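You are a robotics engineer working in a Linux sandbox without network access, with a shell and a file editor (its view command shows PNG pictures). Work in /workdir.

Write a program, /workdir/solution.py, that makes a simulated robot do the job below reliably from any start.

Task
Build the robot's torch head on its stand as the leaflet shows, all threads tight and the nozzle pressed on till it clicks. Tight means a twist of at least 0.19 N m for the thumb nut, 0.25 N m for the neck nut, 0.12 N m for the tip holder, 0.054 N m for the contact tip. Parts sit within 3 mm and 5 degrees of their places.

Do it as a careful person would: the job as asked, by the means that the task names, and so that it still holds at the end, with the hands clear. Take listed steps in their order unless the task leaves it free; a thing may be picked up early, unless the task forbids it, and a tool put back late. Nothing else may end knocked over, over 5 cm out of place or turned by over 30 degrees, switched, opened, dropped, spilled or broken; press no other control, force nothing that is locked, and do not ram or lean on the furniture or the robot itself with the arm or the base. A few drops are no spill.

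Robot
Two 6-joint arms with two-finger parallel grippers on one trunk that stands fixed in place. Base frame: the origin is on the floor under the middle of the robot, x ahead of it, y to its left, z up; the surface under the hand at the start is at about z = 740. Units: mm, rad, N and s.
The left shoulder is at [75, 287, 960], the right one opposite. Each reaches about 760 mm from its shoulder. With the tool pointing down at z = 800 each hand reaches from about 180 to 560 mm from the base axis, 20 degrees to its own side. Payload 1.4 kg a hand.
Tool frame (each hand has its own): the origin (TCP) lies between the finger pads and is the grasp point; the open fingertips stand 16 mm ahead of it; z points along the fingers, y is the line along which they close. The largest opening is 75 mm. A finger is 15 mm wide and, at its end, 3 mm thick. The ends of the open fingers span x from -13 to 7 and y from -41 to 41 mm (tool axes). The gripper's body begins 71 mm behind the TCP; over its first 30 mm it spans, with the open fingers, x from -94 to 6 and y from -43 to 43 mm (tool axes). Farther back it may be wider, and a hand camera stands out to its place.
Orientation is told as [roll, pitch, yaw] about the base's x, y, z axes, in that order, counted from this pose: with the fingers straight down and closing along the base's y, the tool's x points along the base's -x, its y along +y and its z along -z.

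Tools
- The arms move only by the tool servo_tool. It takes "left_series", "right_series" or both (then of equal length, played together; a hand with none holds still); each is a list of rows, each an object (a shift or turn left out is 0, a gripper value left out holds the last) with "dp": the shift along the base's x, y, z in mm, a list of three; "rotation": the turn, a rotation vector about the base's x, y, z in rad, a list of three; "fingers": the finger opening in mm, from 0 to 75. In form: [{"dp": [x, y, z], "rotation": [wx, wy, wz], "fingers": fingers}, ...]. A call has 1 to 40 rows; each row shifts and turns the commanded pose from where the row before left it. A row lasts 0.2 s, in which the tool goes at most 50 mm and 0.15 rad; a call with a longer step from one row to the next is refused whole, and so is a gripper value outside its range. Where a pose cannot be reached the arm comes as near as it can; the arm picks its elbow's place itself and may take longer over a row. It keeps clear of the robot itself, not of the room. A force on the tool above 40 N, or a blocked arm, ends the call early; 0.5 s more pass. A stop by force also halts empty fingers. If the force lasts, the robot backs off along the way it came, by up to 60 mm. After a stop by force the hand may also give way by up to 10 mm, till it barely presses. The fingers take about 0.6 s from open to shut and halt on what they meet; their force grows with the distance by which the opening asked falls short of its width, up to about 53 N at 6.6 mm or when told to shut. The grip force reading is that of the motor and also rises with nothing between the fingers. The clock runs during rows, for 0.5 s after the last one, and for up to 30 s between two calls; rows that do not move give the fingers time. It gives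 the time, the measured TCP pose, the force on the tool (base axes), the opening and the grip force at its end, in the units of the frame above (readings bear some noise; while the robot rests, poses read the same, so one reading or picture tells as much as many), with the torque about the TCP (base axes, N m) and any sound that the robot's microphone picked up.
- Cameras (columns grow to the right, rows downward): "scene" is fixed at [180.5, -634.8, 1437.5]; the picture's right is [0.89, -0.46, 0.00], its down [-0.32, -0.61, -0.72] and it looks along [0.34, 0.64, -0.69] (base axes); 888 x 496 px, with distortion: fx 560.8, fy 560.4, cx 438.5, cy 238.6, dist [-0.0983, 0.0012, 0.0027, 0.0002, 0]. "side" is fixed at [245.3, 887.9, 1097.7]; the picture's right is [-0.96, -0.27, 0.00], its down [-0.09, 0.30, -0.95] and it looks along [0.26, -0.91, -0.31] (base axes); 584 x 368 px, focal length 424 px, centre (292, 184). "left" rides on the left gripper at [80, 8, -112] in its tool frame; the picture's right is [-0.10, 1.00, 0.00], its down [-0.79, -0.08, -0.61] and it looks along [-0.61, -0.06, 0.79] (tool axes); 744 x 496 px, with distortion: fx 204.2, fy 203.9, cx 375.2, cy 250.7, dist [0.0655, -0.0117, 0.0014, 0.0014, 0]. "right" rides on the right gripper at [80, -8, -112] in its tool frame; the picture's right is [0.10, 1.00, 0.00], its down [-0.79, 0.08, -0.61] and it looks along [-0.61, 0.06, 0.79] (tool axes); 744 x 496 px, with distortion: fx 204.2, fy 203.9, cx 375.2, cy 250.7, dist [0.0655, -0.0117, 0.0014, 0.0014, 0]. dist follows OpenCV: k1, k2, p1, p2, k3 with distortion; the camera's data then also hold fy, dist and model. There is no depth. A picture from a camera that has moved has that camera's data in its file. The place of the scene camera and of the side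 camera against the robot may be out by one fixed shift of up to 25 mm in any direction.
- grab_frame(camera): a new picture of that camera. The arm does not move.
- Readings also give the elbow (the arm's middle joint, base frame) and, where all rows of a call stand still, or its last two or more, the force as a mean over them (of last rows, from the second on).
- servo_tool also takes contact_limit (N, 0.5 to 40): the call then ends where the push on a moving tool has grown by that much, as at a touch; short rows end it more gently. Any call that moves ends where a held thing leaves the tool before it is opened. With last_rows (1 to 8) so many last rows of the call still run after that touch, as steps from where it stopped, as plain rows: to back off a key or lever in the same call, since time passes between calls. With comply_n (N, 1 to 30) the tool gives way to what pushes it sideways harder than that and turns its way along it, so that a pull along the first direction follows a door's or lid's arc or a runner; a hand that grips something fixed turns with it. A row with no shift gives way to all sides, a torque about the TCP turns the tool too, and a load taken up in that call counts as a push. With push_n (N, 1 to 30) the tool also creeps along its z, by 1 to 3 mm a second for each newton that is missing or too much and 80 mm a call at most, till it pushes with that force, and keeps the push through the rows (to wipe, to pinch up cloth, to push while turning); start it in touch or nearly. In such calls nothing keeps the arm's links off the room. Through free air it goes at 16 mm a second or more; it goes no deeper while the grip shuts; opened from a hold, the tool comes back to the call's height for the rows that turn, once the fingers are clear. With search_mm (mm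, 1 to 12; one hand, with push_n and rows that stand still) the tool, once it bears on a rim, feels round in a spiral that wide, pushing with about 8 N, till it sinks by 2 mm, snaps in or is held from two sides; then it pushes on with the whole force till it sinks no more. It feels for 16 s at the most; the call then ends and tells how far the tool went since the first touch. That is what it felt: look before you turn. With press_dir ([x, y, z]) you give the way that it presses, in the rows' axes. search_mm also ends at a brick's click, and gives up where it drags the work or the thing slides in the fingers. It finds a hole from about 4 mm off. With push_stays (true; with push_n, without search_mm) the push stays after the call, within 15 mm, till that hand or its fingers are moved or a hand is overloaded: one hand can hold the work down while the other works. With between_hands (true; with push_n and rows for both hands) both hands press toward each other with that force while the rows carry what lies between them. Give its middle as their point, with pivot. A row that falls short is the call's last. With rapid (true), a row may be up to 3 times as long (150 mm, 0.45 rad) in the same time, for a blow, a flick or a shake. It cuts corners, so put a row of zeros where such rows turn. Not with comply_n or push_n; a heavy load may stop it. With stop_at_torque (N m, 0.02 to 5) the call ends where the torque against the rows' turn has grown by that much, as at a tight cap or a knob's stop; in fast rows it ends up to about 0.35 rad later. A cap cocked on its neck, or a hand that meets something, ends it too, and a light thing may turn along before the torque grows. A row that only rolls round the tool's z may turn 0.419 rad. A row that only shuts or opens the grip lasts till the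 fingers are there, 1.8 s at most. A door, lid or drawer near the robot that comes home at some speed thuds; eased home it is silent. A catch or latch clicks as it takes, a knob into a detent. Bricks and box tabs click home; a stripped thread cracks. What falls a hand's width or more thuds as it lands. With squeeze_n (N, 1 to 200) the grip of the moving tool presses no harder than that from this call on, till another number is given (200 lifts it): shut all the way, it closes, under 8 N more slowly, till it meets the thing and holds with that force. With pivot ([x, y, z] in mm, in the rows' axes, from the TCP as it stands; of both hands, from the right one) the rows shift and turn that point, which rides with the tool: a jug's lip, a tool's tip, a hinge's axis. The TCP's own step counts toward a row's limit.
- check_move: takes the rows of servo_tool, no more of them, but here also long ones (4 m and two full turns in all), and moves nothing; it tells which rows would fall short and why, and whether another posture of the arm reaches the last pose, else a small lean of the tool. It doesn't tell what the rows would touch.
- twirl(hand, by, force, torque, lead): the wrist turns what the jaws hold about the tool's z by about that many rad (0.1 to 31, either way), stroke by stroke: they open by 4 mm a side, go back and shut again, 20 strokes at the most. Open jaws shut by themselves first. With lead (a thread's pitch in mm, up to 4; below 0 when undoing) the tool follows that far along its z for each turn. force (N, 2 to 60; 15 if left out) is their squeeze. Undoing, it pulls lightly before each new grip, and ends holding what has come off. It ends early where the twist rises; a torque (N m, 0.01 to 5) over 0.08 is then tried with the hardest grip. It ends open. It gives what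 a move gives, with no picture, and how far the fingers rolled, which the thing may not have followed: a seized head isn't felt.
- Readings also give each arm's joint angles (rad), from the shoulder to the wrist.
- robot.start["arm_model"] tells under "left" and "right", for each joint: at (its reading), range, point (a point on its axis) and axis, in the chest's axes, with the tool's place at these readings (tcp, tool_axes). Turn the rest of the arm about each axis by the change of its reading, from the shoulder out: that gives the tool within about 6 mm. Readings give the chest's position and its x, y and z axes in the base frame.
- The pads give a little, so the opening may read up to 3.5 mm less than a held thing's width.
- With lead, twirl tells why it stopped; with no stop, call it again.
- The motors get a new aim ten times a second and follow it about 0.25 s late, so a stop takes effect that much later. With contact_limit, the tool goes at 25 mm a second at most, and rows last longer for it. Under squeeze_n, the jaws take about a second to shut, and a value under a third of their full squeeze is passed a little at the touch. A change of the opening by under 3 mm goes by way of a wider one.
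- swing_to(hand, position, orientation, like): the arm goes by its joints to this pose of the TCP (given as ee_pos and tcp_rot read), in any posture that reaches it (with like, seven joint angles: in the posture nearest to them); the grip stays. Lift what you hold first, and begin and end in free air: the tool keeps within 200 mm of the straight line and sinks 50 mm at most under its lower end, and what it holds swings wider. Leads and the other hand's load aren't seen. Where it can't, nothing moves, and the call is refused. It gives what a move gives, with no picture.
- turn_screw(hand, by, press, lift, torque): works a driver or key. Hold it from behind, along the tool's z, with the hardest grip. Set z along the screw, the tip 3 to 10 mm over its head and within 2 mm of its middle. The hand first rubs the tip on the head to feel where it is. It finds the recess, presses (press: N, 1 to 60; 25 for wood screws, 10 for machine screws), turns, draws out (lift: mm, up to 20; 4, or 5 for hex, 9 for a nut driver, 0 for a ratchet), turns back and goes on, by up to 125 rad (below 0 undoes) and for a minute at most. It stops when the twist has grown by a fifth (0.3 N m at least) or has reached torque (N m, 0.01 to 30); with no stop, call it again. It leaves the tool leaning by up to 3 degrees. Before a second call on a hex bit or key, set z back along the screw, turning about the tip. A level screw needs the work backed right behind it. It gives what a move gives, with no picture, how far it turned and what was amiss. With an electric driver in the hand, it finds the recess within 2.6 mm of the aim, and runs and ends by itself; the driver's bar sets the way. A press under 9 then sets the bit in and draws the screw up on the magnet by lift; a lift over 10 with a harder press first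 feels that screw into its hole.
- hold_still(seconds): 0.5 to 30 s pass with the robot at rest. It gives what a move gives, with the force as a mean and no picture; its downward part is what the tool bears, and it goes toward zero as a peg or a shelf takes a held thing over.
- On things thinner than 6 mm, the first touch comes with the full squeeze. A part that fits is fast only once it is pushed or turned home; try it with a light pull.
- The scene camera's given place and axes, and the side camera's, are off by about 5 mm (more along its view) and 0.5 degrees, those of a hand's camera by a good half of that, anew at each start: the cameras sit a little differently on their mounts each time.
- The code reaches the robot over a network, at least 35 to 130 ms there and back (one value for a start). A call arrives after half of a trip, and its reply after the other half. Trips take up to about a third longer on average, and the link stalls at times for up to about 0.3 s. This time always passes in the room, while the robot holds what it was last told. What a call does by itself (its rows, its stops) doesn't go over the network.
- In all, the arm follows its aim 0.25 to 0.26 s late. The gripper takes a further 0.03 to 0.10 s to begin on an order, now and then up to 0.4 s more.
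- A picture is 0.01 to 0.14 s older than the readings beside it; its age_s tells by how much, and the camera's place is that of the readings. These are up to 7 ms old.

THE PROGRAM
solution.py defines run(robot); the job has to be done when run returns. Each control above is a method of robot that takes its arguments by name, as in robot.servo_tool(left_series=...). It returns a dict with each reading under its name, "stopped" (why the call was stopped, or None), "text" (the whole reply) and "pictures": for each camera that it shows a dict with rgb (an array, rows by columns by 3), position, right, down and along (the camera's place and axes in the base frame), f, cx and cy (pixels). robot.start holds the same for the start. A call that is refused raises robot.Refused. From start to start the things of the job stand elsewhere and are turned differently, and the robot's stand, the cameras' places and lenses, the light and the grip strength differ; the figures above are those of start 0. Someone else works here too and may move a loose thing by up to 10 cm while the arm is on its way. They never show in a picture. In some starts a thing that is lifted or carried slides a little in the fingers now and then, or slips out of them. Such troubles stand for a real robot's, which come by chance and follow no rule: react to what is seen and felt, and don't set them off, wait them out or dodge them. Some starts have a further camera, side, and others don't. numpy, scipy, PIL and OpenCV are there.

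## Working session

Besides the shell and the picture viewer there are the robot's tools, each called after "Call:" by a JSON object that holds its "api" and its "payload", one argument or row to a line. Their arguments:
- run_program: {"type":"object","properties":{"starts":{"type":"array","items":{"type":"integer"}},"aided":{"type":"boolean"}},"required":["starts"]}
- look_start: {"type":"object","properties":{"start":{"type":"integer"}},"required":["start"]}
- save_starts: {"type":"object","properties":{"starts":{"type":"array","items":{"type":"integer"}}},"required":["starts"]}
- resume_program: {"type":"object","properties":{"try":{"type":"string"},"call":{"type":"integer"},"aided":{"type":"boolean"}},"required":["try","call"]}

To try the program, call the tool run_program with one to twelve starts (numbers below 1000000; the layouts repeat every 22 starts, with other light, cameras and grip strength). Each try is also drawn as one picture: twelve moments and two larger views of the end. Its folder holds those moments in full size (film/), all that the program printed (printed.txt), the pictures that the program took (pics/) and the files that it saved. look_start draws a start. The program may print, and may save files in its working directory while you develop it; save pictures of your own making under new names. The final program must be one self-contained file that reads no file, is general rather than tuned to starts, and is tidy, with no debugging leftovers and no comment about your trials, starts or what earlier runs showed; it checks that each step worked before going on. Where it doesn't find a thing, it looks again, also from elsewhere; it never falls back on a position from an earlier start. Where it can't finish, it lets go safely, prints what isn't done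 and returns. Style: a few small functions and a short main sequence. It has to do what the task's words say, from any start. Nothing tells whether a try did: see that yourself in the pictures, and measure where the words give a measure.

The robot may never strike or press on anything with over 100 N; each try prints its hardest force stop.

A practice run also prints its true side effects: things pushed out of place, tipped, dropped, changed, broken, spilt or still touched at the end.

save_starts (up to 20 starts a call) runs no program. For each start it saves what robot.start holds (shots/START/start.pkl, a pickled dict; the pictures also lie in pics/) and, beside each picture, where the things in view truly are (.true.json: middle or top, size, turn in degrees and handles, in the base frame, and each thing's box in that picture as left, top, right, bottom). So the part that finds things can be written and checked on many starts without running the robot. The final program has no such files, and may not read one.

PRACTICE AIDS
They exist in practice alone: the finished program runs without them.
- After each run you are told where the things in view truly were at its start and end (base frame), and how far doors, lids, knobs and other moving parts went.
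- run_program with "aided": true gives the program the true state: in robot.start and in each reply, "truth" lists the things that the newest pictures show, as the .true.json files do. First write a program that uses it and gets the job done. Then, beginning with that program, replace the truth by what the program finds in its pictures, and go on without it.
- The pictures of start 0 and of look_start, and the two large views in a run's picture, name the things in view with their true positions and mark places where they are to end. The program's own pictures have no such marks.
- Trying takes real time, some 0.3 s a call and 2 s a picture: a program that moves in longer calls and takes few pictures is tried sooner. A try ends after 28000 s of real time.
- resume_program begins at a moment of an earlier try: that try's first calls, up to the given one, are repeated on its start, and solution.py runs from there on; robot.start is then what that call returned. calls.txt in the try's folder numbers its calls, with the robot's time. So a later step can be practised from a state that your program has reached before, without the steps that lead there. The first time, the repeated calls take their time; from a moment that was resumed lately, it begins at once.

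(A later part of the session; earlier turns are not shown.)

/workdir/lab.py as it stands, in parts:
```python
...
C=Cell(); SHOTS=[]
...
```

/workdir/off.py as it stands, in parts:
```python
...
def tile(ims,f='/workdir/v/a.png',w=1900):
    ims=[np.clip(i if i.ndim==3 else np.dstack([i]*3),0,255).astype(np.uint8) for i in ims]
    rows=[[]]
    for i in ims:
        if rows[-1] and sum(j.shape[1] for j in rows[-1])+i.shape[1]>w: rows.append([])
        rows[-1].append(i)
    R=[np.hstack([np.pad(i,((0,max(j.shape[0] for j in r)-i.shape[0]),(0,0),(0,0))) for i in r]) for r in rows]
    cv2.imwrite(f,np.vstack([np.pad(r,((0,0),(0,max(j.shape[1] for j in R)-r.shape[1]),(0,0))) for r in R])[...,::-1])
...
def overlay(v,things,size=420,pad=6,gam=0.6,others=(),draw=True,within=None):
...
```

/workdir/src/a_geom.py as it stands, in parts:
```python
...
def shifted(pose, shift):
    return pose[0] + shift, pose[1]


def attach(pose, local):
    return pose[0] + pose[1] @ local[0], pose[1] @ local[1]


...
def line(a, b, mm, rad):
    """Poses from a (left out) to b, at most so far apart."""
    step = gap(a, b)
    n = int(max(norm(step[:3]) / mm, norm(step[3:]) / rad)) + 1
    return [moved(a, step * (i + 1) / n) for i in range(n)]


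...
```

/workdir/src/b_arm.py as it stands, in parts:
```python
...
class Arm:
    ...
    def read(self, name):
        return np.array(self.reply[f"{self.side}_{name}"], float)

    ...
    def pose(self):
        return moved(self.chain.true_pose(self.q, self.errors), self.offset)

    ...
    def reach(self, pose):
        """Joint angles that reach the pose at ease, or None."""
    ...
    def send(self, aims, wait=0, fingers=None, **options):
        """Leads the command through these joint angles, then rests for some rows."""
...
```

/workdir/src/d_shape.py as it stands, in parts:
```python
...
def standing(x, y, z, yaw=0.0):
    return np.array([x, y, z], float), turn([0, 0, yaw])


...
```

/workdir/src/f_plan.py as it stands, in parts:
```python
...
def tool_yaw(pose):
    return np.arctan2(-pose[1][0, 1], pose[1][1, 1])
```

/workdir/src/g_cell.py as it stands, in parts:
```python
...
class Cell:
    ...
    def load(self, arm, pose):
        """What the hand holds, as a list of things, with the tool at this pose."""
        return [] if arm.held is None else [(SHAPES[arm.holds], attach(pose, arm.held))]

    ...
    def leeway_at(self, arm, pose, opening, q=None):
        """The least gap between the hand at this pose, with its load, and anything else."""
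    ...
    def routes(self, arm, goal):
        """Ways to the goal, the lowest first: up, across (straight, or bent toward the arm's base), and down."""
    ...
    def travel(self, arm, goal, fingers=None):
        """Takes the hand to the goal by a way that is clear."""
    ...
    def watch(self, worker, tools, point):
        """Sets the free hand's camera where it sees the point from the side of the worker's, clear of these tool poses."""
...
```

```bash
cd /workdir && cat src/e_parts.py src/f_plan.py src/g_cell.py src/dev.py lab.py mk.sh mkstate.py show.py exp.py
```

```text
# ---------------------------------------------------------------- the parts

def tube(radius, low, high, **more):
    return Solid([(radius, low), (radius, high)], **more)


def hole(radius, height, **more):
    return tube(radius, height - 0.01, height, **more)


STUDS = [(50, 0), (-50, 0)]
SHAPES = {
    "stand": [tube(3, 0, 9.7, core=(87, 42)), tube(23.8, 9.7, 27.7, core=(42, 0)),
              *(tube(3.6, 27.7, 61.5, at=stud) for stud in STUDS)],
    "rack": [tube(0.5, 0, 41.5, core=(83.7, 19.5))],
    "insulating plate": [tube(24, 0, 10, core=(42, 0)), hole(7.7, 10), *(hole(4.2, 10, at=stud) for stud in STUDS)],
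    "torch body": [tube(24, 0, 7.7, core=(42, 0)), tube(20, 7.7, 39.7), tube(14, 39.7, 51.7),
                   hole(0.4, 51.7, core=(6.7, 6.7)), *(hole(4.2, 7.7, at=stud) for stud in STUDS)],
    "thumb nut": [tube(7.5, 0, 8), tube(11.8, 8, 17.5, bore=4.25)],
    "rubber boot": [tube(25.3, 0, 29.7, bore=20.7)],
    "torch neck": [tube(0.4, 0, 18, core=(6.3, 6.3)), tube(12, 18, 21.5), tube(8.75, 21.5, 63), tube(6.5, 63, 77),
                   tube(4.75, 77, 88, bore=3)],
    "neck nut": [tube(18.7, 0, 18.4, bore=9.2)],
    "wire liner": [tube(2, 0, 38), tube(4.15, 38, 48)],
    "insulator sleeve": [tube(14.4, 0, 2.7), tube(11.6, 2.7, 13.7, bore=7.2)],
    "tip holder": [tube(8.2, 0, 23.8), tube(5, 23.8, 35.6, bore=3)],
    "gas diffuser": [tube(9.9, 0, 11.3, bore=5.7)],
    "contact tip": [tube(2.7, 0, 7), Solid([(4.75, 7), (4.75, 24), (2.5, 31)])],
    "gas nozzle": [Solid([(14.2, 0), (14.2, 47), (9.6, 73.8)], bore=7.7)],
}
SHAPES["thumb nut2"] = SHAPES["thumb nut"]


# ---------------------------------------------------------------- room to move

PLATFORM = [tube(1, 0, 115, core=(160, 460))], standing(0, 0, TABLE)


def finger_balls():
    """Points on a finger, from its pad outward: rows of x, y, z and radius."""
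    balls = []
    for z in [16, 12, 8, 4, 0, -5, -10, -16, -22, -30, -38, -46, -54, -62, -70]:
        far = np.interp(z, [-56, -40, 16], [-94, -55, -5])
        balls += [(x, y, z, 0) for x in np.linspace(far, 6, int((6 - far) / (6 - z / 8)) + 2)
                  for y in (0, 3 + 0.35 * (16 - z))]
    return np.array(balls)


FINGER = finger_balls()
PALM = np.array([(x, y, -86, 17) for x in np.linspace(-80, -8, 4) for y in (-30, 0, 30)]
                + [(-44, 0, z, 33) for z in (-120, -150, -180)]
                + [(x, 0, -118, 9) for x in range(-10, 70, 12)] + [(84, y, -118, 20) for y in (-8, 8)])


def placed(balls, pose):
    return np.c_[balls[:, :3] @ pose[1].T + pose[0], balls[:, 3]]


def hand_balls(pose, opening):
    finger = FINGER + [0, opening / 2, 0, 0]
    return placed(np.vstack([finger, finger * [1, -1, 1, 1], PALM]), pose)


def link_balls(arm, q):
    joints = arm.chain.forward(q)[1]
    return np.array([[*(a + t * (b - a)), 48] for a, b in zip(joints[1:4], joints[2:5]) for t in (0.25, 0.5, 0.75, 1)])


def shape_balls(shape, pose):
    points = np.vstack([solid.rims[::4, :3] for solid in shape])
    return placed(np.c_[points, 0 * points[:, 0]], pose)


def room(balls, things):
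    """The least gap between these balls and the things, up to 40 mm."""
    least = 40.0
    for shape, pose in things:
        size = max(norm(solid.core + np.abs(solid.at)) + solid.radii.max() for solid in shape)
        near = balls[norm(balls[:, :2] - pose[0][:2], axis=1) - balls[:, 3] < size + least]
        if len(near):
            least = min(least, (distance_to(shape, pose, near[:, :3]) - near[:, 3]).min())
    return least


def headroom(balls):
    return (balls[:, 2] - balls[:, 3]).min() - TABLE


def apart(a, b):
    """The least gap between two sets of balls."""
    return (norm(a[:, None, :3] - b[None, :, :3], axis=-1) - a[:, None, 3] - b[None, :, 3]).min()


def grip_pose(point, yaw, pitch):
    """The tool's pose with the fingertips on both sides of an upright line, and their lowest corner level with point."""
    axes = tool_axes(yaw, pitch)
    return point + UP * (5 * np.cos(pitch) + 8 * np.sin(pitch)) - axes @ [-1, 0, 11], axes


def turned(pose, angle, about):
    return displaced(pose, np.r_[0, 0, 0, UP * angle], about)


def lifted(pose, by):
    return shifted(pose, UP * by)


def tool_yaw(pose):
    return np.arctan2(-pose[1][0, 1], pose[1][1, 1])


# ---------------------------------------------------------------- the work cell

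class Cell:
    """Both arms, the bench and the places of all things on it."""

    def other(self, arm):
        return self.arms[self.arms[0] is arm]

    def things(self, *but):
        return [(SHAPES[name], pose) for name, pose in self.poses.items() if name not in but]

    def near(self, point, radius, *but):
        return [thing for thing in self.things(*but) if norm(thing[1][0][:2] - point[:2]) < radius]

    def load(self, arm, pose):
        """What the hand holds, as a list of things, with the tool at this pose."""
        return [] if arm.held is None else [(SHAPES[arm.holds], attach(pose, arm.held))]

    def see(self, arm):
        """A picture from the hand, placed on the bench's grain; the arm learns from it where it is."""
        view = arm.look()
        view.agreement = self.bench.place(view)
        arm.trust(view)
        view.hands = [(hand_shape(a.opening), a.pose) for a in self.arms]
        return view

    def leeway_at(self, arm, pose, opening, q=None):
        """The least gap between the hand at this pose, with its load, and anything else."""
        balls = np.vstack([hand_balls(pose, opening), *(shape_balls(*thing) for thing in self.load(arm, pose))])
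        if q is not None:
            balls = np.vstack([balls, link_balls(arm, q)])
        other = self.other(arm)
        theirs = np.vstack([hand_balls(other.pose, other.opening)[::-1][::3], link_balls(other, other.q)])
        return min(room(balls, self.things() + [PLATFORM]), headroom(balls), apart(balls[::-1][::3], theirs) - 25)

    def routes(self, arm, goal):
        """Ways to the goal, the lowest first: up, across (straight, or bent toward the arm's base), and down."""
        start, base = arm.pose, arm.chain.base[:2]
        offsets = [pose[0][:2] - base for pose in (start, goal)]
        bearings = [np.arctan2(offset[1], offset[0]) for offset in offsets]
        yaws = [b + wrapped(tool_yaw(pose) - b) for b, pose in zip(bearings, (start, goal))]
        tilt = turn_between(turn(UP * (yaws[1] - yaws[0])) @ start[1], goal[1])
        axes = turn(UP * (yaws[0] - yaws[1]) / 2) @ turn(-tilt / 2) @ goal[1]
        middle = (start[0][:2] + goal[0][:2]) / 2
        inner = [base + r * np.array([np.cos(np.mean(bearings)), np.sin(np.mean(bearings))]) for r in (430, 330)]
        for rise in (0, 15, 30, 50, 75, 100, 130, 160, 200):
            z = max(start[0][2], goal[0][2]) + rise
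            for bend in [middle, *inner]:
                for share in (1, 0.4)[:1 + (rise > 30)]:
                    up, down = (lifted(pose, z - pose[0][2] - (1 - share) * rise) for pose in (start, goal))
                    yield [start, up, (np.r_[bend, z], axes), down, goal]

    def travel(self, arm, goal, fingers=None):
        """Takes the hand to the goal by a way that is clear."""
        opening = max(arm.opening, fingers or 0)
        ends = [(pose, self.leeway_at(arm, pose, opening)) for pose in (arm.pose, goal)]
        for corners in self.routes(arm, goal):
            path = [pose for a, b in zip(corners, corners[1:]) for pose in line(a, b, 14, 0.09)]
            needs = [min(14, *(spare - 1.5 + 0.15 * norm(pose[0] - end[0]) for end, spare in ends)) for pose in path]
            if all(self.leeway_at(arm, pose, opening) > need for pose, need in zip(path, needs)) and all(
                    (q := arm.reach(pose)) is not None and self.leeway_at(arm, pose, opening, q) > need
                    for pose, need in list(zip(path, needs))[2::2]):
                return arm.follow(path, fingers=fingers)
        raise Trouble(f"no clear way for the {arm.side} hand to {goal[0].round()}")

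    def park(self, arm):
        self.travel(arm, (np.array([290.0, 420 * arm.sign, 980]), tool_axes(0.2 * arm.sign, 0.1)))

    def watch(self, worker, tools, point):
        """Sets the free hand's camera where it sees the point from the side of the worker's, clear of these tool poses."""
        arm, mount = self.other(worker), self.other(worker).camera_pose(standing(0, 0, 0), self.other(worker).errors)
        busy = np.vstack([np.vstack([hand_balls(tool, worker.opening)[::-1][::3], link_balls(worker, worker.reach(tool))])
                          for tool in tools])
        hiding = [(hand_shape(worker.opening), tools[0]), *self.near(point, 120)]
        options = []
        for bearing, distance, height, pitch, aside in itertools.product(
                np.arange(-2.2, 2.3, 0.2), (130, 160, 190, 230, 280), (35, 70, 110), (0.15, 0.4, 0.65), (-0.9, -0.6, 0, 0.6, 0.9)):
            eye = point - [distance * np.cos(bearing), distance * np.sin(bearing), -height]
            axes = tool_axes(bearing + aside, pitch)
            x, y, depth = (point - eye) @ axes @ mount[1]
            across = abs(np.sin(bearing - tool_yaw(tools[0])))
            if across > 0.6 and abs(x) < 1.15 * depth and -0.85 * depth < y < (-0.3 if abs(x) < 0.85 * depth else 0.05) * depth:
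                options.append((across / depth * (1 - height / 500), eye, (eye - axes @ mount[0], axes)))
        for _, eye, pose in sorted(options, key=lambda option: -option[0]):
            balls = hand_balls(pose, 10)
            ray = point + np.linspace(14, 120, 30)[:, None] * (eye - point) / norm(eye - point)
            if (apart(balls[::-1][::3], busy) > 35 and min(room(balls, self.things() + [PLATFORM]), headroom(balls)) > 20
                    and min(distance_to(*thing, ray).min() for thing in hiding) > 1
                    and (q := arm.reach(pose)) is not None and apart(link_balls(arm, q), busy) > 30):
                self.travel(arm, pose, fingers=10)
                return arm
        raise Trouble(f"no place for the {arm.side} camera")

    def register(self, view, point, things, others):
        """Shifts a view across its line of sight till these things, round the point, stand where they are known to be."""
        sight = (point - view.pose[0]) / norm(point - view.pose[0])
        across = np.cross(sight, UP) / norm(np.cross(sight, UP))
        spread = 0.7 * np.vstack([np.c_[across, np.cross(sight, across)], np.zeros((3, 2))])
        step, _ = fit(things, [view], spread, others=others, within=(point, 38))
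        view.pose = shifted(view.pose, -step[:3])
        view.arm.trust(view)

    def gauge(self, arm, point, watcher=None, slack=1.0):
        """Measures how the held part lies in the fingers and against what stands at the point; tells the fit's score."""
        views = [self.see(hand) for hand in (arm, watcher) if hand is not None]
        things = self.near(point, 60)
        for view in views:
            self.register(view, point, things, self.load(arm, arm.pose))
        tool = arm.pose
        (shape, pose), (x, y, z) = self.load(arm, tool)[0], tool[1].T
        spread = np.array([[*x, 0, 0, 0], [*z, 0, 0, 0], [*(0.3 * y), 0, 0, 0],
                           [*np.cross(0.015 * y, pose[0] - tool[0] - 10 * z), *(0.015 * y)]]).T
        pose, score = fitted(shape, pose, views, spread * slack, others=things)
        arm.held = attach(inverse(tool), pose)
        note("gauge", views, [(shape, pose), *things], (point, 38))
        return score


# ---- development harness (not part of the final program)
import pickle, time, sys, os, traceback, copyreg
np.set_printoptions(precision=2, suppress=True, linewidth=200)
class Recorder:
    def __init__(s, robot, calls=0):
        s._r = robot; s.start = robot.start; s.Refused = robot.Refused; s.n = calls; s.log = [('start', {}, robot.start)]
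    def __getattr__(s, name):
        if name.startswith('_'): raise AttributeError(name)
        def call(**k):
            r = getattr(s._r, name)(**k); s.n += 1; s.log.append((name, k, r)); return r
        return call
    def __reduce__(s): return (type(None), ())
    def save(s): pickle.dump(s.log, open('log.pkl', 'wb'))
import __main__
class _U(pickle.Unpickler):
    def find_class(s, m, n): return _G[n] if m in ('__main__', '<run_path>', 'sol') and n in _G else super().find_class(m, n)
_G = globals()
def load(f): return _U(open(f, 'rb')).load()
def dump(o, f):
    import types
    for m in ('<run_path>',):
        mod = sys.modules.setdefault(m, types.ModuleType(m)); mod.__dict__.update({k: v for k, v in _G.items() if isinstance(v, type)})
    pickle.dump(o, open(f, 'wb'))
class Fake:
    def __init__(s, log): s.start = log[0][2]
    def grab_frame(s, camera): return s.cur
import json
View.hands=[]; View.slopes=None
C=Cell(); SHOTS=[]
def say(*a):
    print(*[round(float(x),2) if isinstance(x,(float,np.floating)) else x for x in a],flush=True)
def note(tag,views,things,within=None):
    import copy
    for v in views:
        u=copy.copy(v); u.rgb=v.rgb.clip(0,255).astype(np.uint8); u.slopes=u.bench=None; u.side=v.arm.side; u.arm=None; SHOTS.append((tag,u,things,within))
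def begin(robot,tag):
    global L,R,RB
    st=load(f'/tmp/st_{tag}.pkl'); C.arms,C.bench,C.poses=st['arms'],st['bench'],st['things']; RB=Recorder(robot,st['calls'])
    for a in C.arms:
        a.robot=RB; a.note(robot.start)
        if a.held is not None and not getattr(a,'holds',None): a.holds='thumb nut2'; C.poses.pop(a.holds)
    L,R=C.arms
def end(tag):
    RB.save(); dump(dict(arms=C.arms,bench=C.bench,things=C.poses,calls=RB.n),f'/tmp/st_{tag}.pkl'); dump(SHOTS,'/tmp/shots.pkl'); print('state',tag,'calls',RB.n)
def grip(arm,opening,rows=5,**k):
    arm.send([],rows,fingers=opening,**k)
def extra(reply):
    return [l for l in reply['text'].split('\n') if not l.startswith(('left','right','chest','clock'))]
def tool_for(arm,part): return attach(part,inverse(arm.held))
def state(arm,goal,tag=''):
    p=attach(arm.pose,arm.held); e=gap(goal,p); c=gap(arm.read_pose,arm.chain.forward(arm.aim)[0])
    say(tag,'e',e[:3].round(1),np.degrees(e[3:]).round(1),'cmd',c[:3].round(1),'F',arm.read('wrist_force'),'T',arm.read('ft_torque'),arm.reply['stopped'] or '',extra(arm.reply) or '')
def nudge(arm,d,wait=2,**k):
    return arm.send([arm.chain.solve(shifted(arm.chain.forward(arm.aim)[0],np.array(d,float)),arm.aim)],wait,**k)
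#!/bin/bash
cd /workdir; cat src/[a-y]_*.py src/dev.py lab.py ${1:-exp.py} > solution.py; python3 -m py_compile solution.py
exec(open('off.py').read()); exec(open('lab.py').read())
s=int(sys.argv[1]); arms,V,B=load(f'/tmp/cal{s}.pkl'); T={}
for t in truth(s):
    if t['name'] not in SHAPES: continue
    p=standing(*t['centre'][:2],t['foot_top_z'][0],np.radians(t['yaw'])); O=[([tube(0.5,0,42,core=(30,30))],standing(*p[0][:2],740))] if t['foot_top_z'][0]>741 else ()
    T[t['name']+'2'*(t['name'] in T)]=fitted(SHAPES[t['name']],p,good_views(V,p[0],4),leeway(4,4,0,0,0,0.02*(t['size'][0]>100)),others=O)[0]
n=T['torch neck'][0]
for k,d in(('stand',[-80,155]),('rack',[0,-60])):
    p=standing(*(n[:2]+d),740,-np.pi/2); T[k]=fitted(SHAPES[k],p,good_views(V,p[0],6),leeway(2,2,0,0,0,0.01))[0]
for k,p in T.items(): print(k,p[0],np.degrees(heading(p)).round(1))
for a in arms: a.aim=a.q
dump(dict(arms=arms,bench=B,things=T,calls=44),f'/tmp/st_s{s}.pkl')
exec(open('off.py').read())
S=load('/tmp/shots.pkl'); ims=[]
sel=[int(a) for a in sys.argv[1:]] or range(len(S))
n=len(sel); size=470 if n<=12 else 380 if n<=20 else 270
for i in list(sel)[:49]:
    tag,v,things,within=S[i]; v.rgb=v.rgb.astype(np.float32)
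    im=overlay(v,things,size,pad=10,draw=not os.environ.get('RAW'),within=within) if things else cv2.resize(255*(v.rgb[::-1,::-1]/255).clip(0,1)**0.6,(size*3//2,size))
    im=np.ascontiguousarray(im).astype(np.uint8); cv2.putText(im,f'{i} {v.side[0]} {tag}',(5,18),0,0.55,(255,255,0),2); ims.append(im)
tile(ims)
def run(robot):
    begin(robot,'c'); rng=np.random.default_rng(0)
    try:
        S=C.poses['stand']; goal=shifted(attach(S,standing(-50,0,0)),[0,0,61.5]); goal=(goal[0],tool_axes(np.radians(-15),0.5)@L.held[1])
        L.go(lifted(L.pose,10)); C.park(R); C.travel(L,tool_for(L,lifted(goal,8)))
        t=time.time(); C.watch(L,[L.pose],goal[0]); say('watch',R.pose[0],tool_yaw(R.pose),time.time()-t)
        t=time.time(); say(C.gauge(L,goal[0],R,2),L.held[0],time.time()-t); state(L,goal)
        for i in range(5):
            e=gap(lifted(goal,3),attach(L.pose,L.held)); nudge(L,-0.8*e[:3]); state(L,goal,'read'); say(C.gauge(L,goal[0],R,1),L.held[0]); state(L,goal,'seen')
    finally: end('d')
```

```bash
cd /workdir && cat off.py dims.py exp_survey.py plot.py; ls runs; ls /tmp/*.pkl; ls start0/pics; cat shots/2/pics/*scene.true.json | head -80
```

```text
import glob
for f in sorted(glob.glob('/workdir/src/[a-y]_*.py'))+['/workdir/src/dev.py']: exec(compile(open(f).read(),f,'exec'))
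class Fake:
    def __init__(s,log): s.start=log[0][2]
    def grab_frame(s,camera): return s.cur
def views_of(run,arms=None):
    log=pickle.load(open(f'/workdir/runs/{run}/log.pkl','rb')); fk=Fake(log)
    if arms is None: arms=[Arm(fk,s) for s in('left','right')]
    for a in arms: a.robot=fk
    V=[]
    for n,k,r in log[1:]:
        if n=='grab_frame':
            if k['camera'] in('left','right'): fk.cur=r; V.append(arms[k['camera']=='right'].look())
        elif 'left_ee_pos' in r:
            for a in arms: a.note(r)
    return arms,V
def tile(ims,f='/workdir/v/a.png',w=1900):
    ims=[np.clip(i if i.ndim==3 else np.dstack([i]*3),0,255).astype(np.uint8) for i in ims]
    rows=[[]]
    for i in ims:
        if rows[-1] and sum(j.shape[1] for j in rows[-1])+i.shape[1]>w: rows.append([])
        rows[-1].append(i)
    R=[np.hstack([np.pad(i,((0,max(j.shape[0] for j in r)-i.shape[0]),(0,0),(0,0))) for i in r]) for r in rows]
    cv2.imwrite(f,np.vstack([np.pad(r,((0,0),(0,max(j.shape[1] for j in R)-r.shape[1]),(0,0))) for r in R])[...,::-1])
def grid(v,o,e1,e2,r1,r2,S=8,gam=0.6,step=5):
    u,w=np.meshgrid(np.arange(r1[0],r1[1],1/S),np.arange(r2[1],r2[0],-1/S))
    m=v.project(np.array(o,float)+u[...,None]*np.array(e1)+w[...,None]*np.array(e2)).astype(np.float32)
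    im=cv2.remap((255*(v.rgb/255).clip(0,1)**gam).astype(np.uint8),m[...,0],m[...,1],cv2.INTER_LANCZOS4)
    for a in range(int(np.ceil(r1[0]/step))*step,int(r1[1]),step):
        for b in range(int(np.ceil(r2[0]/step))*step,int(r2[1]),step):
            big=a%(2*step)==0 and b%(2*step)==0
            cv2.circle(im,(int((a-r1[0])*S),int((r2[1]-b)*S)),1,(0,255,255) if big else (255,0,255),-1)
            if a==int(np.ceil(r1[0]/step))*step and b%(2*step)==0: cv2.putText(im,str(b),(0,int((r2[1]-b)*S)),0,0.4,(255,255,255),1)
            if b==int(np.ceil(r2[0]/step))*step and a%(2*step)==0: cv2.putText(im,str(a),(int((a-r1[0])*S)-8,im.shape[0]-3),0,0.35,(255,255,255),1)
    return im
def side(v,xy,r1,r2,**k):
    d=np.r_[xy,0]-v.pose[0]; e=np.array([d[1],-d[0],0])/np.hypot(d[0],d[1]); return grid(v,np.r_[xy,0],e,UP,r1,r2,**k)
def top(v,o,r,**k): return grid(v,o,[0,-1.,0],[1.,0,0],(-r[0],r[0]),(-r[1],r[1]),**k)
import json
def truth(s):
    T={}
    for c in('scene','left','right','side'):
        f=f'/workdir/shots/{s%22}/pics/000_{c}.true.json'
        if os.path.exists(f):
            for t in json.load(open(f))['things']: T[(t['name'],tuple(t['centre']))]=t
    return list(T.values())
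def overlay(v,things,size=420,pad=6,gam=0.6,others=(),draw=True,within=None):
    px=v.project(visible_edges(things,v,others,within)[0])
    if len(px)==0: return np.zeros((size,size,3))
    c=(px.max(0)+px.min(0))/2; r=(px.max(0)-px.min(0)).max()/2+pad; S=size/(2*r)
    M=np.array([[S,0,-S*(c[0]-r)],[0,S,-S*(c[1]-r)]])
    im=cv2.warpAffine((255*(v.rgb/255).clip(0,1)**gam).astype(np.uint8),M,(size,size),flags=cv2.INTER_CUBIC)
    if draw:
        for p in px@M[:,:2].T+M[:,2]: cv2.circle(im,(int(p[0]*16),int(p[1]*16)),14,(0,255,255),-1,cv2.LINE_AA,4)
    return im[::-1,::-1]
def good_views(V,p,n=3):
    o=[]
    for v in V:
        u=v.project(p[None]+[0,0,15.])[0]
        if 30<u[0]<714 and 20<u[1]<(205 if 190<u[0]<555 else 470): o.append((norm(v.pose[0]-p),v))
    return [v for d,v in sorted(o,key=lambda t:t[0])[:n]]
View.hands=[]; View.slopes=None
exec(open('off.py').read())
def refine(make,x0,insts,names,spread,rounds=2):
    x=np.array(x0,float)
    for r in range(rounds):
        insts[:]=[(fitted(make(*x),p,W,spread*(1 if r==0 else 0.3),others=O)[0],W,O) for p,W,O in insts]
        def sc(x):
            sh=make(*x); t=0
            for p,W,O in insts:
                a=n=0
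                for v in W:
                    P,N=visible_edges([(sh,p)],v,O); c=contrast(v,v.project(P),N); a+=(c/(c+2.5)).sum(); n+=len(c)
                t+=a/max(n,1)
            return t/len(insts)
        for i in range(len(x)):
            d=np.arange(-1.5,1.6,0.5)*(2 if r==0 else 0.6); s=[sc(x+np.eye(len(x))[i]*k) for k in d]; j=int(np.clip(np.argmax(s),1,5))
            a=np.polyfit(d[j-1:j+2],s[j-1:j+2],2); x[i]+=np.clip(-a[1]/2/a[0],d[0],d[-1]) if a[0]<0 else d[np.argmax(s)]
        print({n:round(float(v),1) for n,v in zip(names.split(),x)},round(sc(x),3),flush=True)
    return x
def data(starts):
    D={}
    for s in starts:
        arms,V,B=load(f'/tmp/cal{s}.pkl')
        for v in V: v.free=np.ones(v.rgb.shape[:2],np.float32)
        if s==2:
            for run in('009_start2','010_start2'):
                _,W=views_of(run,arms); V+=[v for v in W if B.place(v)>0.5]
        D[s]=V
    return D
SURVEY = [(300, 480, 990, 0.5, -0.1), (470, 540, 950, 1.0, 0.25), (600, 480, 930, -0.2, 0.7), (510, 330, 930, 0.7, 0.1),
          (430, 380, 920, -0.8, 0.7), (340, 250, 990, -0.2, -0.05), (330, 90, 930, -1.3, 0.15), (470, 110, 940, 0.3, 0.15),
          (570, 60, 930, -0.7, 0.65), (540, 230, 930, -1.0, 0.25)]
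def run(robot):
    robot=Recorder(robot)
    arms=[Arm(robot,s) for s in('left','right')]
    park=lambda a:(np.array([260.,480*a.sign,980]),tool_axes(0.5*a.sign,0))
    for a in arms: a.go(park(a))
    for a in arms:
        for x,y,z,yaw,pitch in SURVEY:
            try:
                p=(np.array([x,y*a.sign,z],float),tool_axes(yaw*a.sign,pitch))
                st=a.go(p); a.look(); e=gap(p,a.pose)
                if st or norm(e[:3])>6: print(a.side,x,y,st,e[:3],np.degrees(e[3:]))
            except Trouble as e: print(e)
        a.go(park(a))
    robot.save()
import numpy as np, cv2
def plot(series,size=(420,300),title=''):
    im=np.full((size[1],size[0],3),255,np.uint8); X=np.concatenate([s[0] for s in series]); Y=np.concatenate([s[1] for s in series])
    x0,x1,y0,y1=X.min(),X.max()+1e-9,Y.min(),Y.max()+1e-9
    for k,(x,y) in enumerate(series):
        p=np.c_[45+(np.array(x)-x0)/(x1-x0)*(size[0]-55),size[1]-20-(np.array(y)-y0)/(y1-y0)*(size[1]-40)].astype(np.int32)
        col=[(200,0,0),(0,0,220),(0,150,0),(150,0,150),(0,150,200),(90,90,90)][k%6]; cv2.polylines(im,[p],False,col,1)
        for q in p: cv2.circle(im,tuple(map(int,q)),2,col,-1)
    for t,o in((f'{y1:.2f}',(0,22)),(f'{y0:.2f}',(0,size[1]-20)),(f'{x0:.2f}',(40,size[1]-4)),(f'{x1:.2f}',(size[0]-55,size[1]-4)),(title,(120,12))): cv2.putText(im,t,o,0,0.42,(0,0,0),1)
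    return im
003_start0
004_start0
005_start0
005_start2
005_start4
006_start2
007_start14
007_start16
007_start19
007_start2
007_start25
007_start4
007_start6
007_start9
008_start2
009_start2
010_start2
011_start2
012_start2
013_start2
014_start2
015_start2
016_start2
017_start2
018_start2
019_start2
020_start2
/tmp/cal14.pkl
/tmp/cal16.pkl
/tmp/cal19.pkl
/tmp/cal2.pkl
/tmp/cal25.pkl
/tmp/cal4.pkl
/tmp/cal6.pkl
/tmp/cal9.pkl
/tmp/out.pkl
/tmp/shots.pkl
/tmp/st_a.pkl
/tmp/st_b.pkl
/tmp/st_c.pkl
/tmp/st_d.pkl
/tmp/st_s2.pkl
/tmp/st_x.pkl
000_left.json
000_left.png
000_right.json
000_right.png
000_scene.json
000_scene.png
000_side.json
000_side.png
{"time_s": 0.0, "things": [{"name": "insulating plate", "centre": [276.0, 270.0, 745.0], "size": [131.0, 47.0, 10.0], "yaw": 108.0, "tilt": 0, "foot_top_z": [740.0, 750.0], "box": [544, 247, 602, 292]}, {"name": "torch body", "centre": [542.0, 234.0, 766.0], "size": [131.0, 47.0, 52.0], "yaw": 31.0, "tilt": 0, "foot_top_z": [740.0, 792.0], "box": [425, 277, 473, 330]}, {"name": "rubber boot", "centre": [641.0, 386.0, 755.0], "size": [51.0, 51.0, 30.0], "yaw": 47.0, "tilt": 0, "foot_top_z": [740.0, 770.0], "box": [422, 370, 452, 405]}, {"name": "torch neck", "centre": [570.0, -105.0, 808.0], "size": [24.0, 24.0, 88.0], "yaw": -90.0, "tilt": 0, "foot_top_z": [764.0, 852.0], "box": [368, 161, 378, 190]}, {"name": "wire liner", "centre": [570.0, -165.0, 768.0], "size": [9.0, 9.0, 48.0], "yaw": -90.0, "tilt": 0, "foot_top_z": [744.0, 792.0]}, {"name": "insulator sleeve", "centre": [421.0, -171.0, 747.0], "size": [29.0, 29.0, 14.0], "yaw": -28.0, "tilt": 0, "foot_top_z": [740.0, 754.0], "box": [415, 158, 427, 169]}, {"name": "gas diffuser", "centre": [563.0, 102.0, 746.0], "size": [20.0, 20.0, 12.0], "yaw": -148.0, "tilt": 0, "foot_top_z":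 [740.0, 751.0], "box": [408, 253, 418, 264]}, {"name": "thumb nut", "centre": [582.0, 495.0, 749.0], "size": [24.0, 24.0, 18.0], "yaw": -35.0, "tilt": 0, "foot_top_z": [740.0, 758.0], "box": [491, 422, 507, 438]}, {"name": "thumb nut", "centre": [391.0, 100.0, 749.0], "size": [24.0, 24.0, 18.0], "yaw": 23.0, "tilt": 0, "foot_top_z": [740.0, 758.0], "box": [478, 224, 490, 236]}, {"name": "neck nut", "centre": [493.0, -252.0, 749.0], "size": [38.0, 38.0, 19.0], "yaw": 111.0, "tilt": 0, "foot_top_z": [740.0, 759.0], "box": [375, 145, 390, 160]}, {"name": "tip holder", "centre": [492.0, -79.0, 758.0], "size": [17.0, 17.0, 36.0], "yaw": 58.0, "tilt": 0, "foot_top_z": [740.0, 776.0], "box": [405, 184, 413, 199]}, {"name": "contact tip", "centre": [570.0, -220.0, 791.0], "size": [10.0, 10.0, 31.0], "yaw": -90.0, "tilt": 0, "foot_top_z": [775.0, 806.0], "box": [354, 150, 359, 159]}, {"name": "gas nozzle", "centre": [368.0, -26.0, 777.0], "size": [29.0, 29.0, 74.0], "yaw": 160.0, "tilt": 0, "foot_top_z": [740.0, 814.0], "box": [460, 169, 474, 199]}]}
```

View /workdir/start0/pics/000_scene.png

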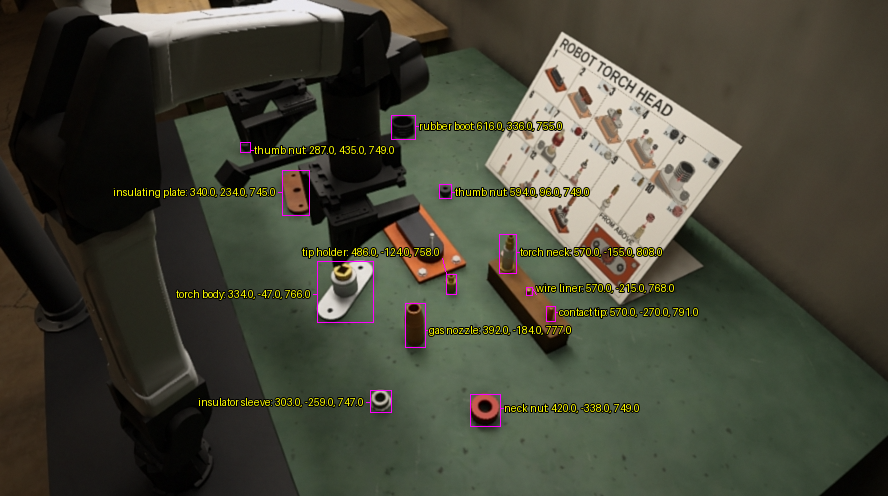

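```bash
cd /workdir && ls v pics runs/014_start2 runs/014_start2/film runs/020_start2; cat runs/019_start2/printed.txt | tail -30; tail -5 runs/014_start2/calls.txt
```

```text
pics:

runs/014_start2:
calls.txt
film
film.png
log.pkl
pics
printed.txt
solution.py

runs/014_start2/film:
00_110s.png
01_116s.png
02_124s.png
03_130s.png
04_138s.png
05_147s.png
06_155s.png
07_164s.png
08_174s.png
09_184s.png
10_194s.png
11_201s.png

runs/020_start2:
calls.txt
film
film.png
log.pkl
pics
printed.txt
solution.py

v:
a.png
b.png
left hand would fall short: row 2 (row 2: the arm would meet the robot's body; short by 67.0 mm and 0.0 rad; no clear posture reaches the last pose from here; it does with the tool turned by [0.0, 0.524, 0.0] rad about the base axes)
{'stopped': None, 'left hand would fall short': "row 2 (row 2: the arm would meet the robot's body; short by 31.0 mm and 0.0 rad; no clear posture reaches the last pose from here; it does with the tool turned by [-0.175, 0.192, -0.035] rad about the base axes)", 'pictures': {}}
300 765 0 0 x min 205.0 cam [125. 308. 877.] motor [249. 300. 931.] d; no clear posture reaches the last pose from here; it does with the tool turned by [-0.192, 0.192, 0.0] rad about the base axes)
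300 765 0 0.3 x min 294.38 cam [184.85 308.   848.36] motor [287.35 300.   936.59] no clear posture reaches the last pose from here; it does with the tool turned by [-0.175, 0.192, -0.052] rad about the base axes)
300 765 0 0.6 x min 318.75 cam [189.48 308.   812.27] motor [261.33 300.   926.85] no clear posture reaches the last pose from here; it does with the tool turned by [-0.157, 0.192, -0.105] rad about the base axes)
100 765 0 0 x min 172.5 cam [ 92.5 108.  877. ] motor [216.5 100.  931. ]  rad; no clear posture reaches the last pose from here; it does with the tool turned by [0.0, 0.262, 0.0] rad about the base axes)
100 765 0 0.6 x min 318.75 cam [189.48 108.   812.27] motor [261.33 100.   926.85] no clear posture reaches the last pose from here; it does with the tool turned by [-0.157, 0.192, -0.105] rad about the base axes)
100 765 -1.57 0.6 x min 229.38 cam [237.27 229.27 812.27] motor [229.33 157.42 926.85] ad; no clear posture reaches the last pose from here; it does with the tool turned by [0.0, 0.209, -0.14] rad about the base axes)
500 765 0 0.6 x min 148.12 cam [ 18.86 508.   812.27] motor [ 90.71 500.   926.85] ad; no clear posture reaches the last pose from here; it does with the tool turned by [0.0, 0.209, -0.14] rad about the base axes)
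100 850 0 0.6 x min 180.62 cam [ 51.36 108.   897.27] motor [ 123.21  100.   1011.85]  rad; no clear posture reaches the last pose from here; it does with the tool turned by [0.0, 0.524, 0.0] rad about the base axes)
100 930 0 0.6 x min 148.12 cam [ 18.86 108.   977.27] motor [  90.71  100.   1091.85]  rad; no clear posture reaches the last pose from here; it does with the tool turned by [0.0, 0.524, 0.0] rad about the base axes)
300 765 1.57 0.5 x min 229.38 cam [221.28 176.1  824.94] motor [229.34 259.03 931.77]  no clear posture reaches the last pose from here; it does with the tool turned by [-0.192, 0.157, 0.087] rad about the base axes)
0 765 0 0.6 x min 318.75 cam [189.48   8.   812.27] motor [261.33   0.   926.85] no clear posture reaches the last pose from here; it does with the tool turned by [-0.157, 0.192, -0.105] rad about the base axes)
state x calls 101
137 198.6 s servo_tool
138 198.7 s grab_frame
139 200.3 s servo_tool
140 200.4 s grab_frame
141 200.7 s grab_frame
```

```bash
cd /workdir && cat rect.py; ls -la v
```

```text
import cv2,json,numpy as np,sys
def cam(f):
    c=json.load(open(f[:-4]+'.json')); return c
def proj(c,P):
    R=np.array([c['right'],c['down'],c['along']]); q=(P-np.array(c['position']))@R.T
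    K=np.array([[c['f'],0,c['cx']],[0,c.get('fy',c['f']),c['cy']],[0,0,1]])
    return cv2.projectPoints(q.reshape(-1,3),np.zeros(3),np.zeros(3),K,np.array(c.get('dist',[0]*5),float))[0].reshape(P.shape[:-1]+(2,))
if __name__=='__main__':
    out=[]
    for f in sys.argv[1:]:
        c=cam(f); im=cv2.imread(f)
        u,v=np.meshgrid(np.arange(160,-300,-0.35),np.arange(320,-10,-0.35))
        a=np.radians(60)
        P=np.stack([710+v*np.cos(a),u,740+v*np.sin(a)],-1)
        m=proj(c,P).astype(np.float32)
        out.append(cv2.remap(im,m[...,0],m[...,1],cv2.INTER_CUBIC))
    cv2.imwrite('v/a.png',np.vstack(out))
total 1852
drwxr-xr-x 2 agent agent    4096 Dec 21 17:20 .
drwxr-xr-x 9 agent agent    4096 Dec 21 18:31 ..
-rw-r--r-- 1 agent agent  190699 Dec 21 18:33 a.png
-rw-r--r-- 1 agent agent 1692013 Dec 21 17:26 b.png
```

View /workdir/v/b.png

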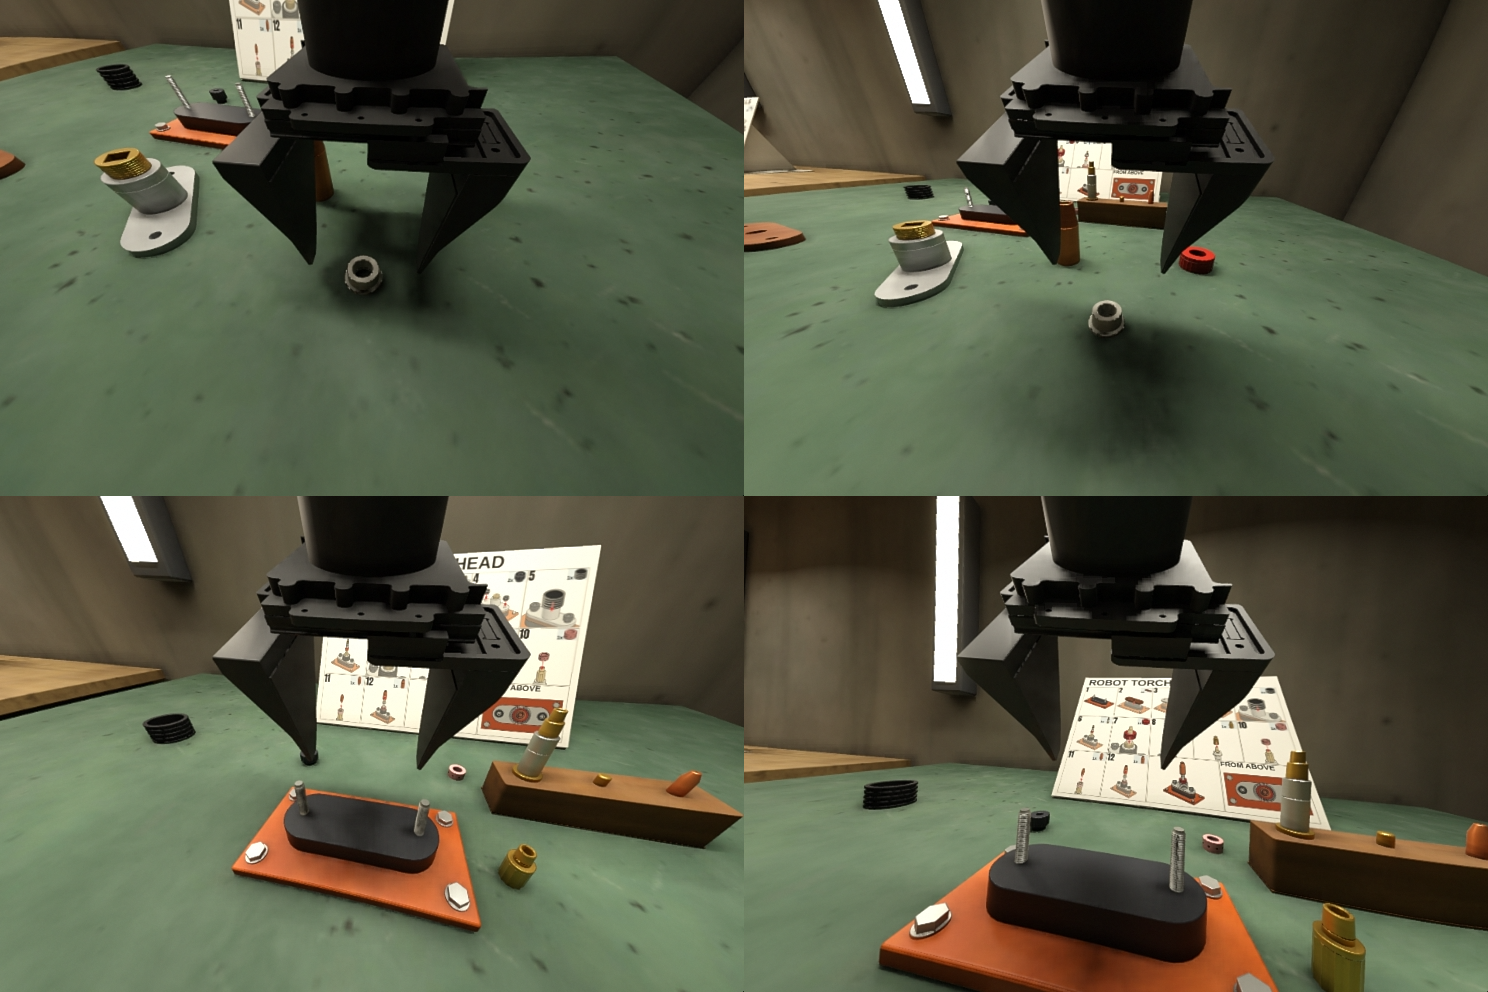

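```bash
cd /workdir && cat runs/020_start2/printed.txt | tail; cat > t13.py <<'EOF'
exec(open('off.py').read()); exec(open('lab.py').read())
st=load('/tmp/st_d.pkl'); C.arms,C.bench,C.poses=st['arms'],st['bench'],st['things']; L,R=C.arms
print(L.pose[0],R.pose[0],L.holds,C.poses.keys())
def trav(arm,goal,fingers=None):
    opening=10
    print('goal',goal[0],tool_yaw(goal),goal[1][:,2],C.leeway_at(arm,goal,10),C.leeway_at(arm,goal,75))
    ends = [(pose, C.leeway_at(arm, pose, opening)) for pose in (arm.pose, goal)]
    for corners in list(C.routes(arm,goal))[::3]:
        path = [pose for a, b in zip(corners, corners[1:]) for pose in line(a, b, 14, 0.09)]
        l=[C.leeway_at(arm,p,10) for p in path]; r=[arm.reach(p) is None for p in path]
        print(len(path),np.round(min(l),1),np.argmin(l),sum(r))
C.travel=trav
S=C.poses['stand']; goal=shifted(attach(S,standing(-50,0,0)),[0,0,61.5]); print(goal[0])
t=time.time();C.watch(L,[L.pose],goal[0]);print(time.time()-t)
EOF
python3 t13.py
```

```text
  File "solution.py", line 890, in run
    t=time.time(); C.watch(L,[L.pose],goal[0]); say('watch',R.pose[0],tool_yaw(R.pose),time.time()-t)
                   ~~~~~~~^^^^^^^^^^^^^^^^^^^^
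  File "solution.py", line 802, in watch
    self.travel(arm, pose, fingers=10)
    ~~~~~~~~~~~^^^^^^^^^^^^^^^^^^^^^^^
  File "solution.py", line 776, in travel
    raise Trouble(f"no clear way for the {arm.side} hand to {goal[0].round()}")
<run_path>.Trouble: no clear way for the right hand to [552. -30. 872.]
[492.12 100.26 835.67] [ 290.1  -418.82  980.62] thumb nut2 dict_keys(['insulating plate', 'torch body', 'rubber boot', 'torch neck', 'wire liner', 'insulator sleeve', 'gas diffuser', 'thumb nut', 'neck nut', 'tip holder', 'contact tip', 'gas nozzle', 'stand', 'rack'])
[495.14  99.72 801.5 ]
goal [551.78 -29.64 872.39] 0.3000000000000028 [ 0.58  0.18 -0.8 ] 19.848081513880132 -4.7077602741538165
43 19.8 42 0
45 19.8 44 0
47 19.8 46 0
50 19.8 49 1
49 19.8 48 0
54 19.8 53 11
51 19.8 50 0
57 19.8 56 25
52 19.8 51 5
62 19.8 61 46
55 19.8 54 25
66 19.8 65 50
58 19.8 57 42
72 19.8 71 56
61 19.8 60 45
12.17701244354248
```

```bash
cd /workdir && python3 - <<'EOF'
import re
s=open('src/g_cell.py').read()
s=s.replace("""                self.travel(arm, pose, fingers=10)
                return arm
""","""                arm.send([], 1, fingers=10)
                self.travel(arm, pose)
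                return arm
""")
open('src/g_cell.py','w').write(s)
EOF
./mk.sh
```

```text
(no output)
```

Call:
{"api": "resume_program", "payload": {
  "try": "014_start2",
  "call": 141
}}

```text
start 2: the program ran to its end; ended at 239 s after 23 calls; force stops 0; side effects: th nut1 is still touched; picture: runs/021_start2/film.png
truly, at the start (base frame, mm): insulating plate middle [276.0, 270.0, 745.0], turned 108.0 degrees; torch body middle [542.0, 234.0, 766.0], turned 31.0 degrees; rubber boot middle [641.0, 386.0, 755.0], turned 47.0 degrees; torch neck middle [570.0, -105.0, 808.0], turned -90.0 degrees; wire liner middle [570.0, -165.0, 768.0], turned -90.0 degrees; insulator sleeve middle [421.0, -171.0, 747.0], turned -28.0 degrees; gas diffuser middle [563.0, 102.0, 746.0], turned -148.0 degrees; thumb nut middle [582.0, 495.0, 749.0], turned -35.0 degrees; thumb nut middle [391.0, 100.0, 749.0], turned 23.0 degrees; neck nut middle [493.0, -252.0, 749.0], turned 111.0 degrees; tip holder middle [492.0, -79.0, 758.0], turned 58.0 degrees; contact tip middle [570.0, -220.0, 791.0], turned -90.0 degrees; gas nozzle middle [368.0, -26.0, 777.0], turned 160.0 degrees
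truly, at the end (base frame, mm): insulating plate middle [490.0, 49.0, 773.0], turned 90.0 degrees; torch body middle [489.0, 50.0, 804.0], turned 90.0 degrees; rubber boot middle [641.0, 386.0, 755.0], turned 47.0 degrees; torch neck middle [570.0, -105.0, 808.0], turned -90.0 degrees; wire liner middle [570.0, -165.0, 768.0], turned -90.0 degrees; insulator sleeve middle [421.0, -171.0, 747.0], turned -28.0 degrees; gas diffuser middle [563.0, 102.0, 746.0], turned -148.0 degrees; thumb nut middle [582.0, 495.0, 749.0], turned -35.0 degrees; thumb nut middle [490.0, 101.0, 812.0], turned 38.0 degrees; neck nut middle [493.0, -252.0, 749.0], turned 111.0 degrees; tip holder middle [492.0, -79.0, 758.0], turned 58.0 degrees; contact tip middle [570.0, -220.0, 791.0], turned -90.0 degrees; gas nozzle middle [368.0, -26.0, 777.0], turned 160.0 degrees; leaflet middle [806.0, 17.0, 873.0], turned -86.0 degrees
watch [549.93 -26.58 874.51] 0.29 12.19
0.61 [ 5.86  0.44 24.68] 3.22
 e [ 3.3 -1.4  9.1] [0.2 1.3 1.2] cmd [ 0.7 -0.1 -1.4] F [ 0.1 -1.2  0.8] T [0.03 0.06 0.04]  
read e [-0.  -0.2  3.6] [0.3 1.5 1.1] cmd [ 1.3 -0.1 -0.9] F [ 1.4 -0.9  0.8] T [0.04 0.07 0.04]  
0.59 [ 6.07  0.48 24.51]
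seen e [ 0.8 -0.   4.4] [0.4 1.8 1.2] cmd [ 1.3 -0.1 -0.9] F [ 1.4 -0.9  0.8] T [0.04 0.07 0.04]  
read e [ 1.5 -0.5  4.2] [0.3 1.6 1.3] cmd [-0.   0.3 -1.7] F [ 1.  -0.8 -0.6] T [0.01 0.04 0.03]  
0.59 [ 6.05  0.5  24.53]
seen e [ 1.4 -0.3  4.4] [0.3 1.8 1.2] cmd [-0.   0.3 -1.7] F [ 1.  -0.8 -0.6] T [0.01 0.04 0.03]  
read e [ 0.2 -0.1  2.3] [0.3 1.9 1.1] cmd [ 0.1  0.4 -0.8] F [ 1.7 -0.6  0.2] T [0.02 0.02 0.06]  
0.6 [ 6.15  0.5  24.46]
seen e [-0.1  0.4  2.1] [0.4 2.  1.2] cmd [ 0.1  0.4 -0.8] F [ 1.7 -0.6  0.2] T [0.02 0.02 0.06]  
read e [-0.2  0.4  1.9] [0.4 2.  1.2] cmd [0.3 0.1 0.2] F [ 2.  -1.   0.6] T [-0.01  0.03  0.03]  
0.6 [ 6.24  0.51 24.28]
seen e [-0.3  0.5  2. ] [0.5 2.3 1.2] cmd [0.3 0.1 0.2] F [ 2.  -1.   0.6] T [-0.01  0.03  0.03]  
read e [-0.5 -0.1  2.1] [0.5 2.3 1.1] cmd [0.7 0.2 0.9] F [-1.   0.8 -1. ] T [0.01 0.   0.  ]  
0.59 [ 6.22  0.51 24.33]
seen e [-0.4  0.5  2. ] [0.5 2.5 1.2] cmd [0.7 0.2 0.9] F [-1.   0.8 -1. ] T [0.01 0.   0.  ]  
state d calls 164
```

```bash
cd /workdir && cat > t13.py <<'EOF'
exec(open('off.py').read())
S=load('/tmp/shots.pkl'); ims=[]
for i in (0,1):
    tag,v,things,within=S[i]; ims.append(255*(v.rgb[::-1,::-1]/255.)**0.6)
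for i in (10,11):
    tag,v,things,within=S[i]; v.rgb=v.rgb.astype(np.float32)
    ims+= [overlay(v,things,470,pad=6,draw=d,within=within) for d in(0,1)]
tile(ims)
EOF
python3 t13.py
```

```text
(no output)
```

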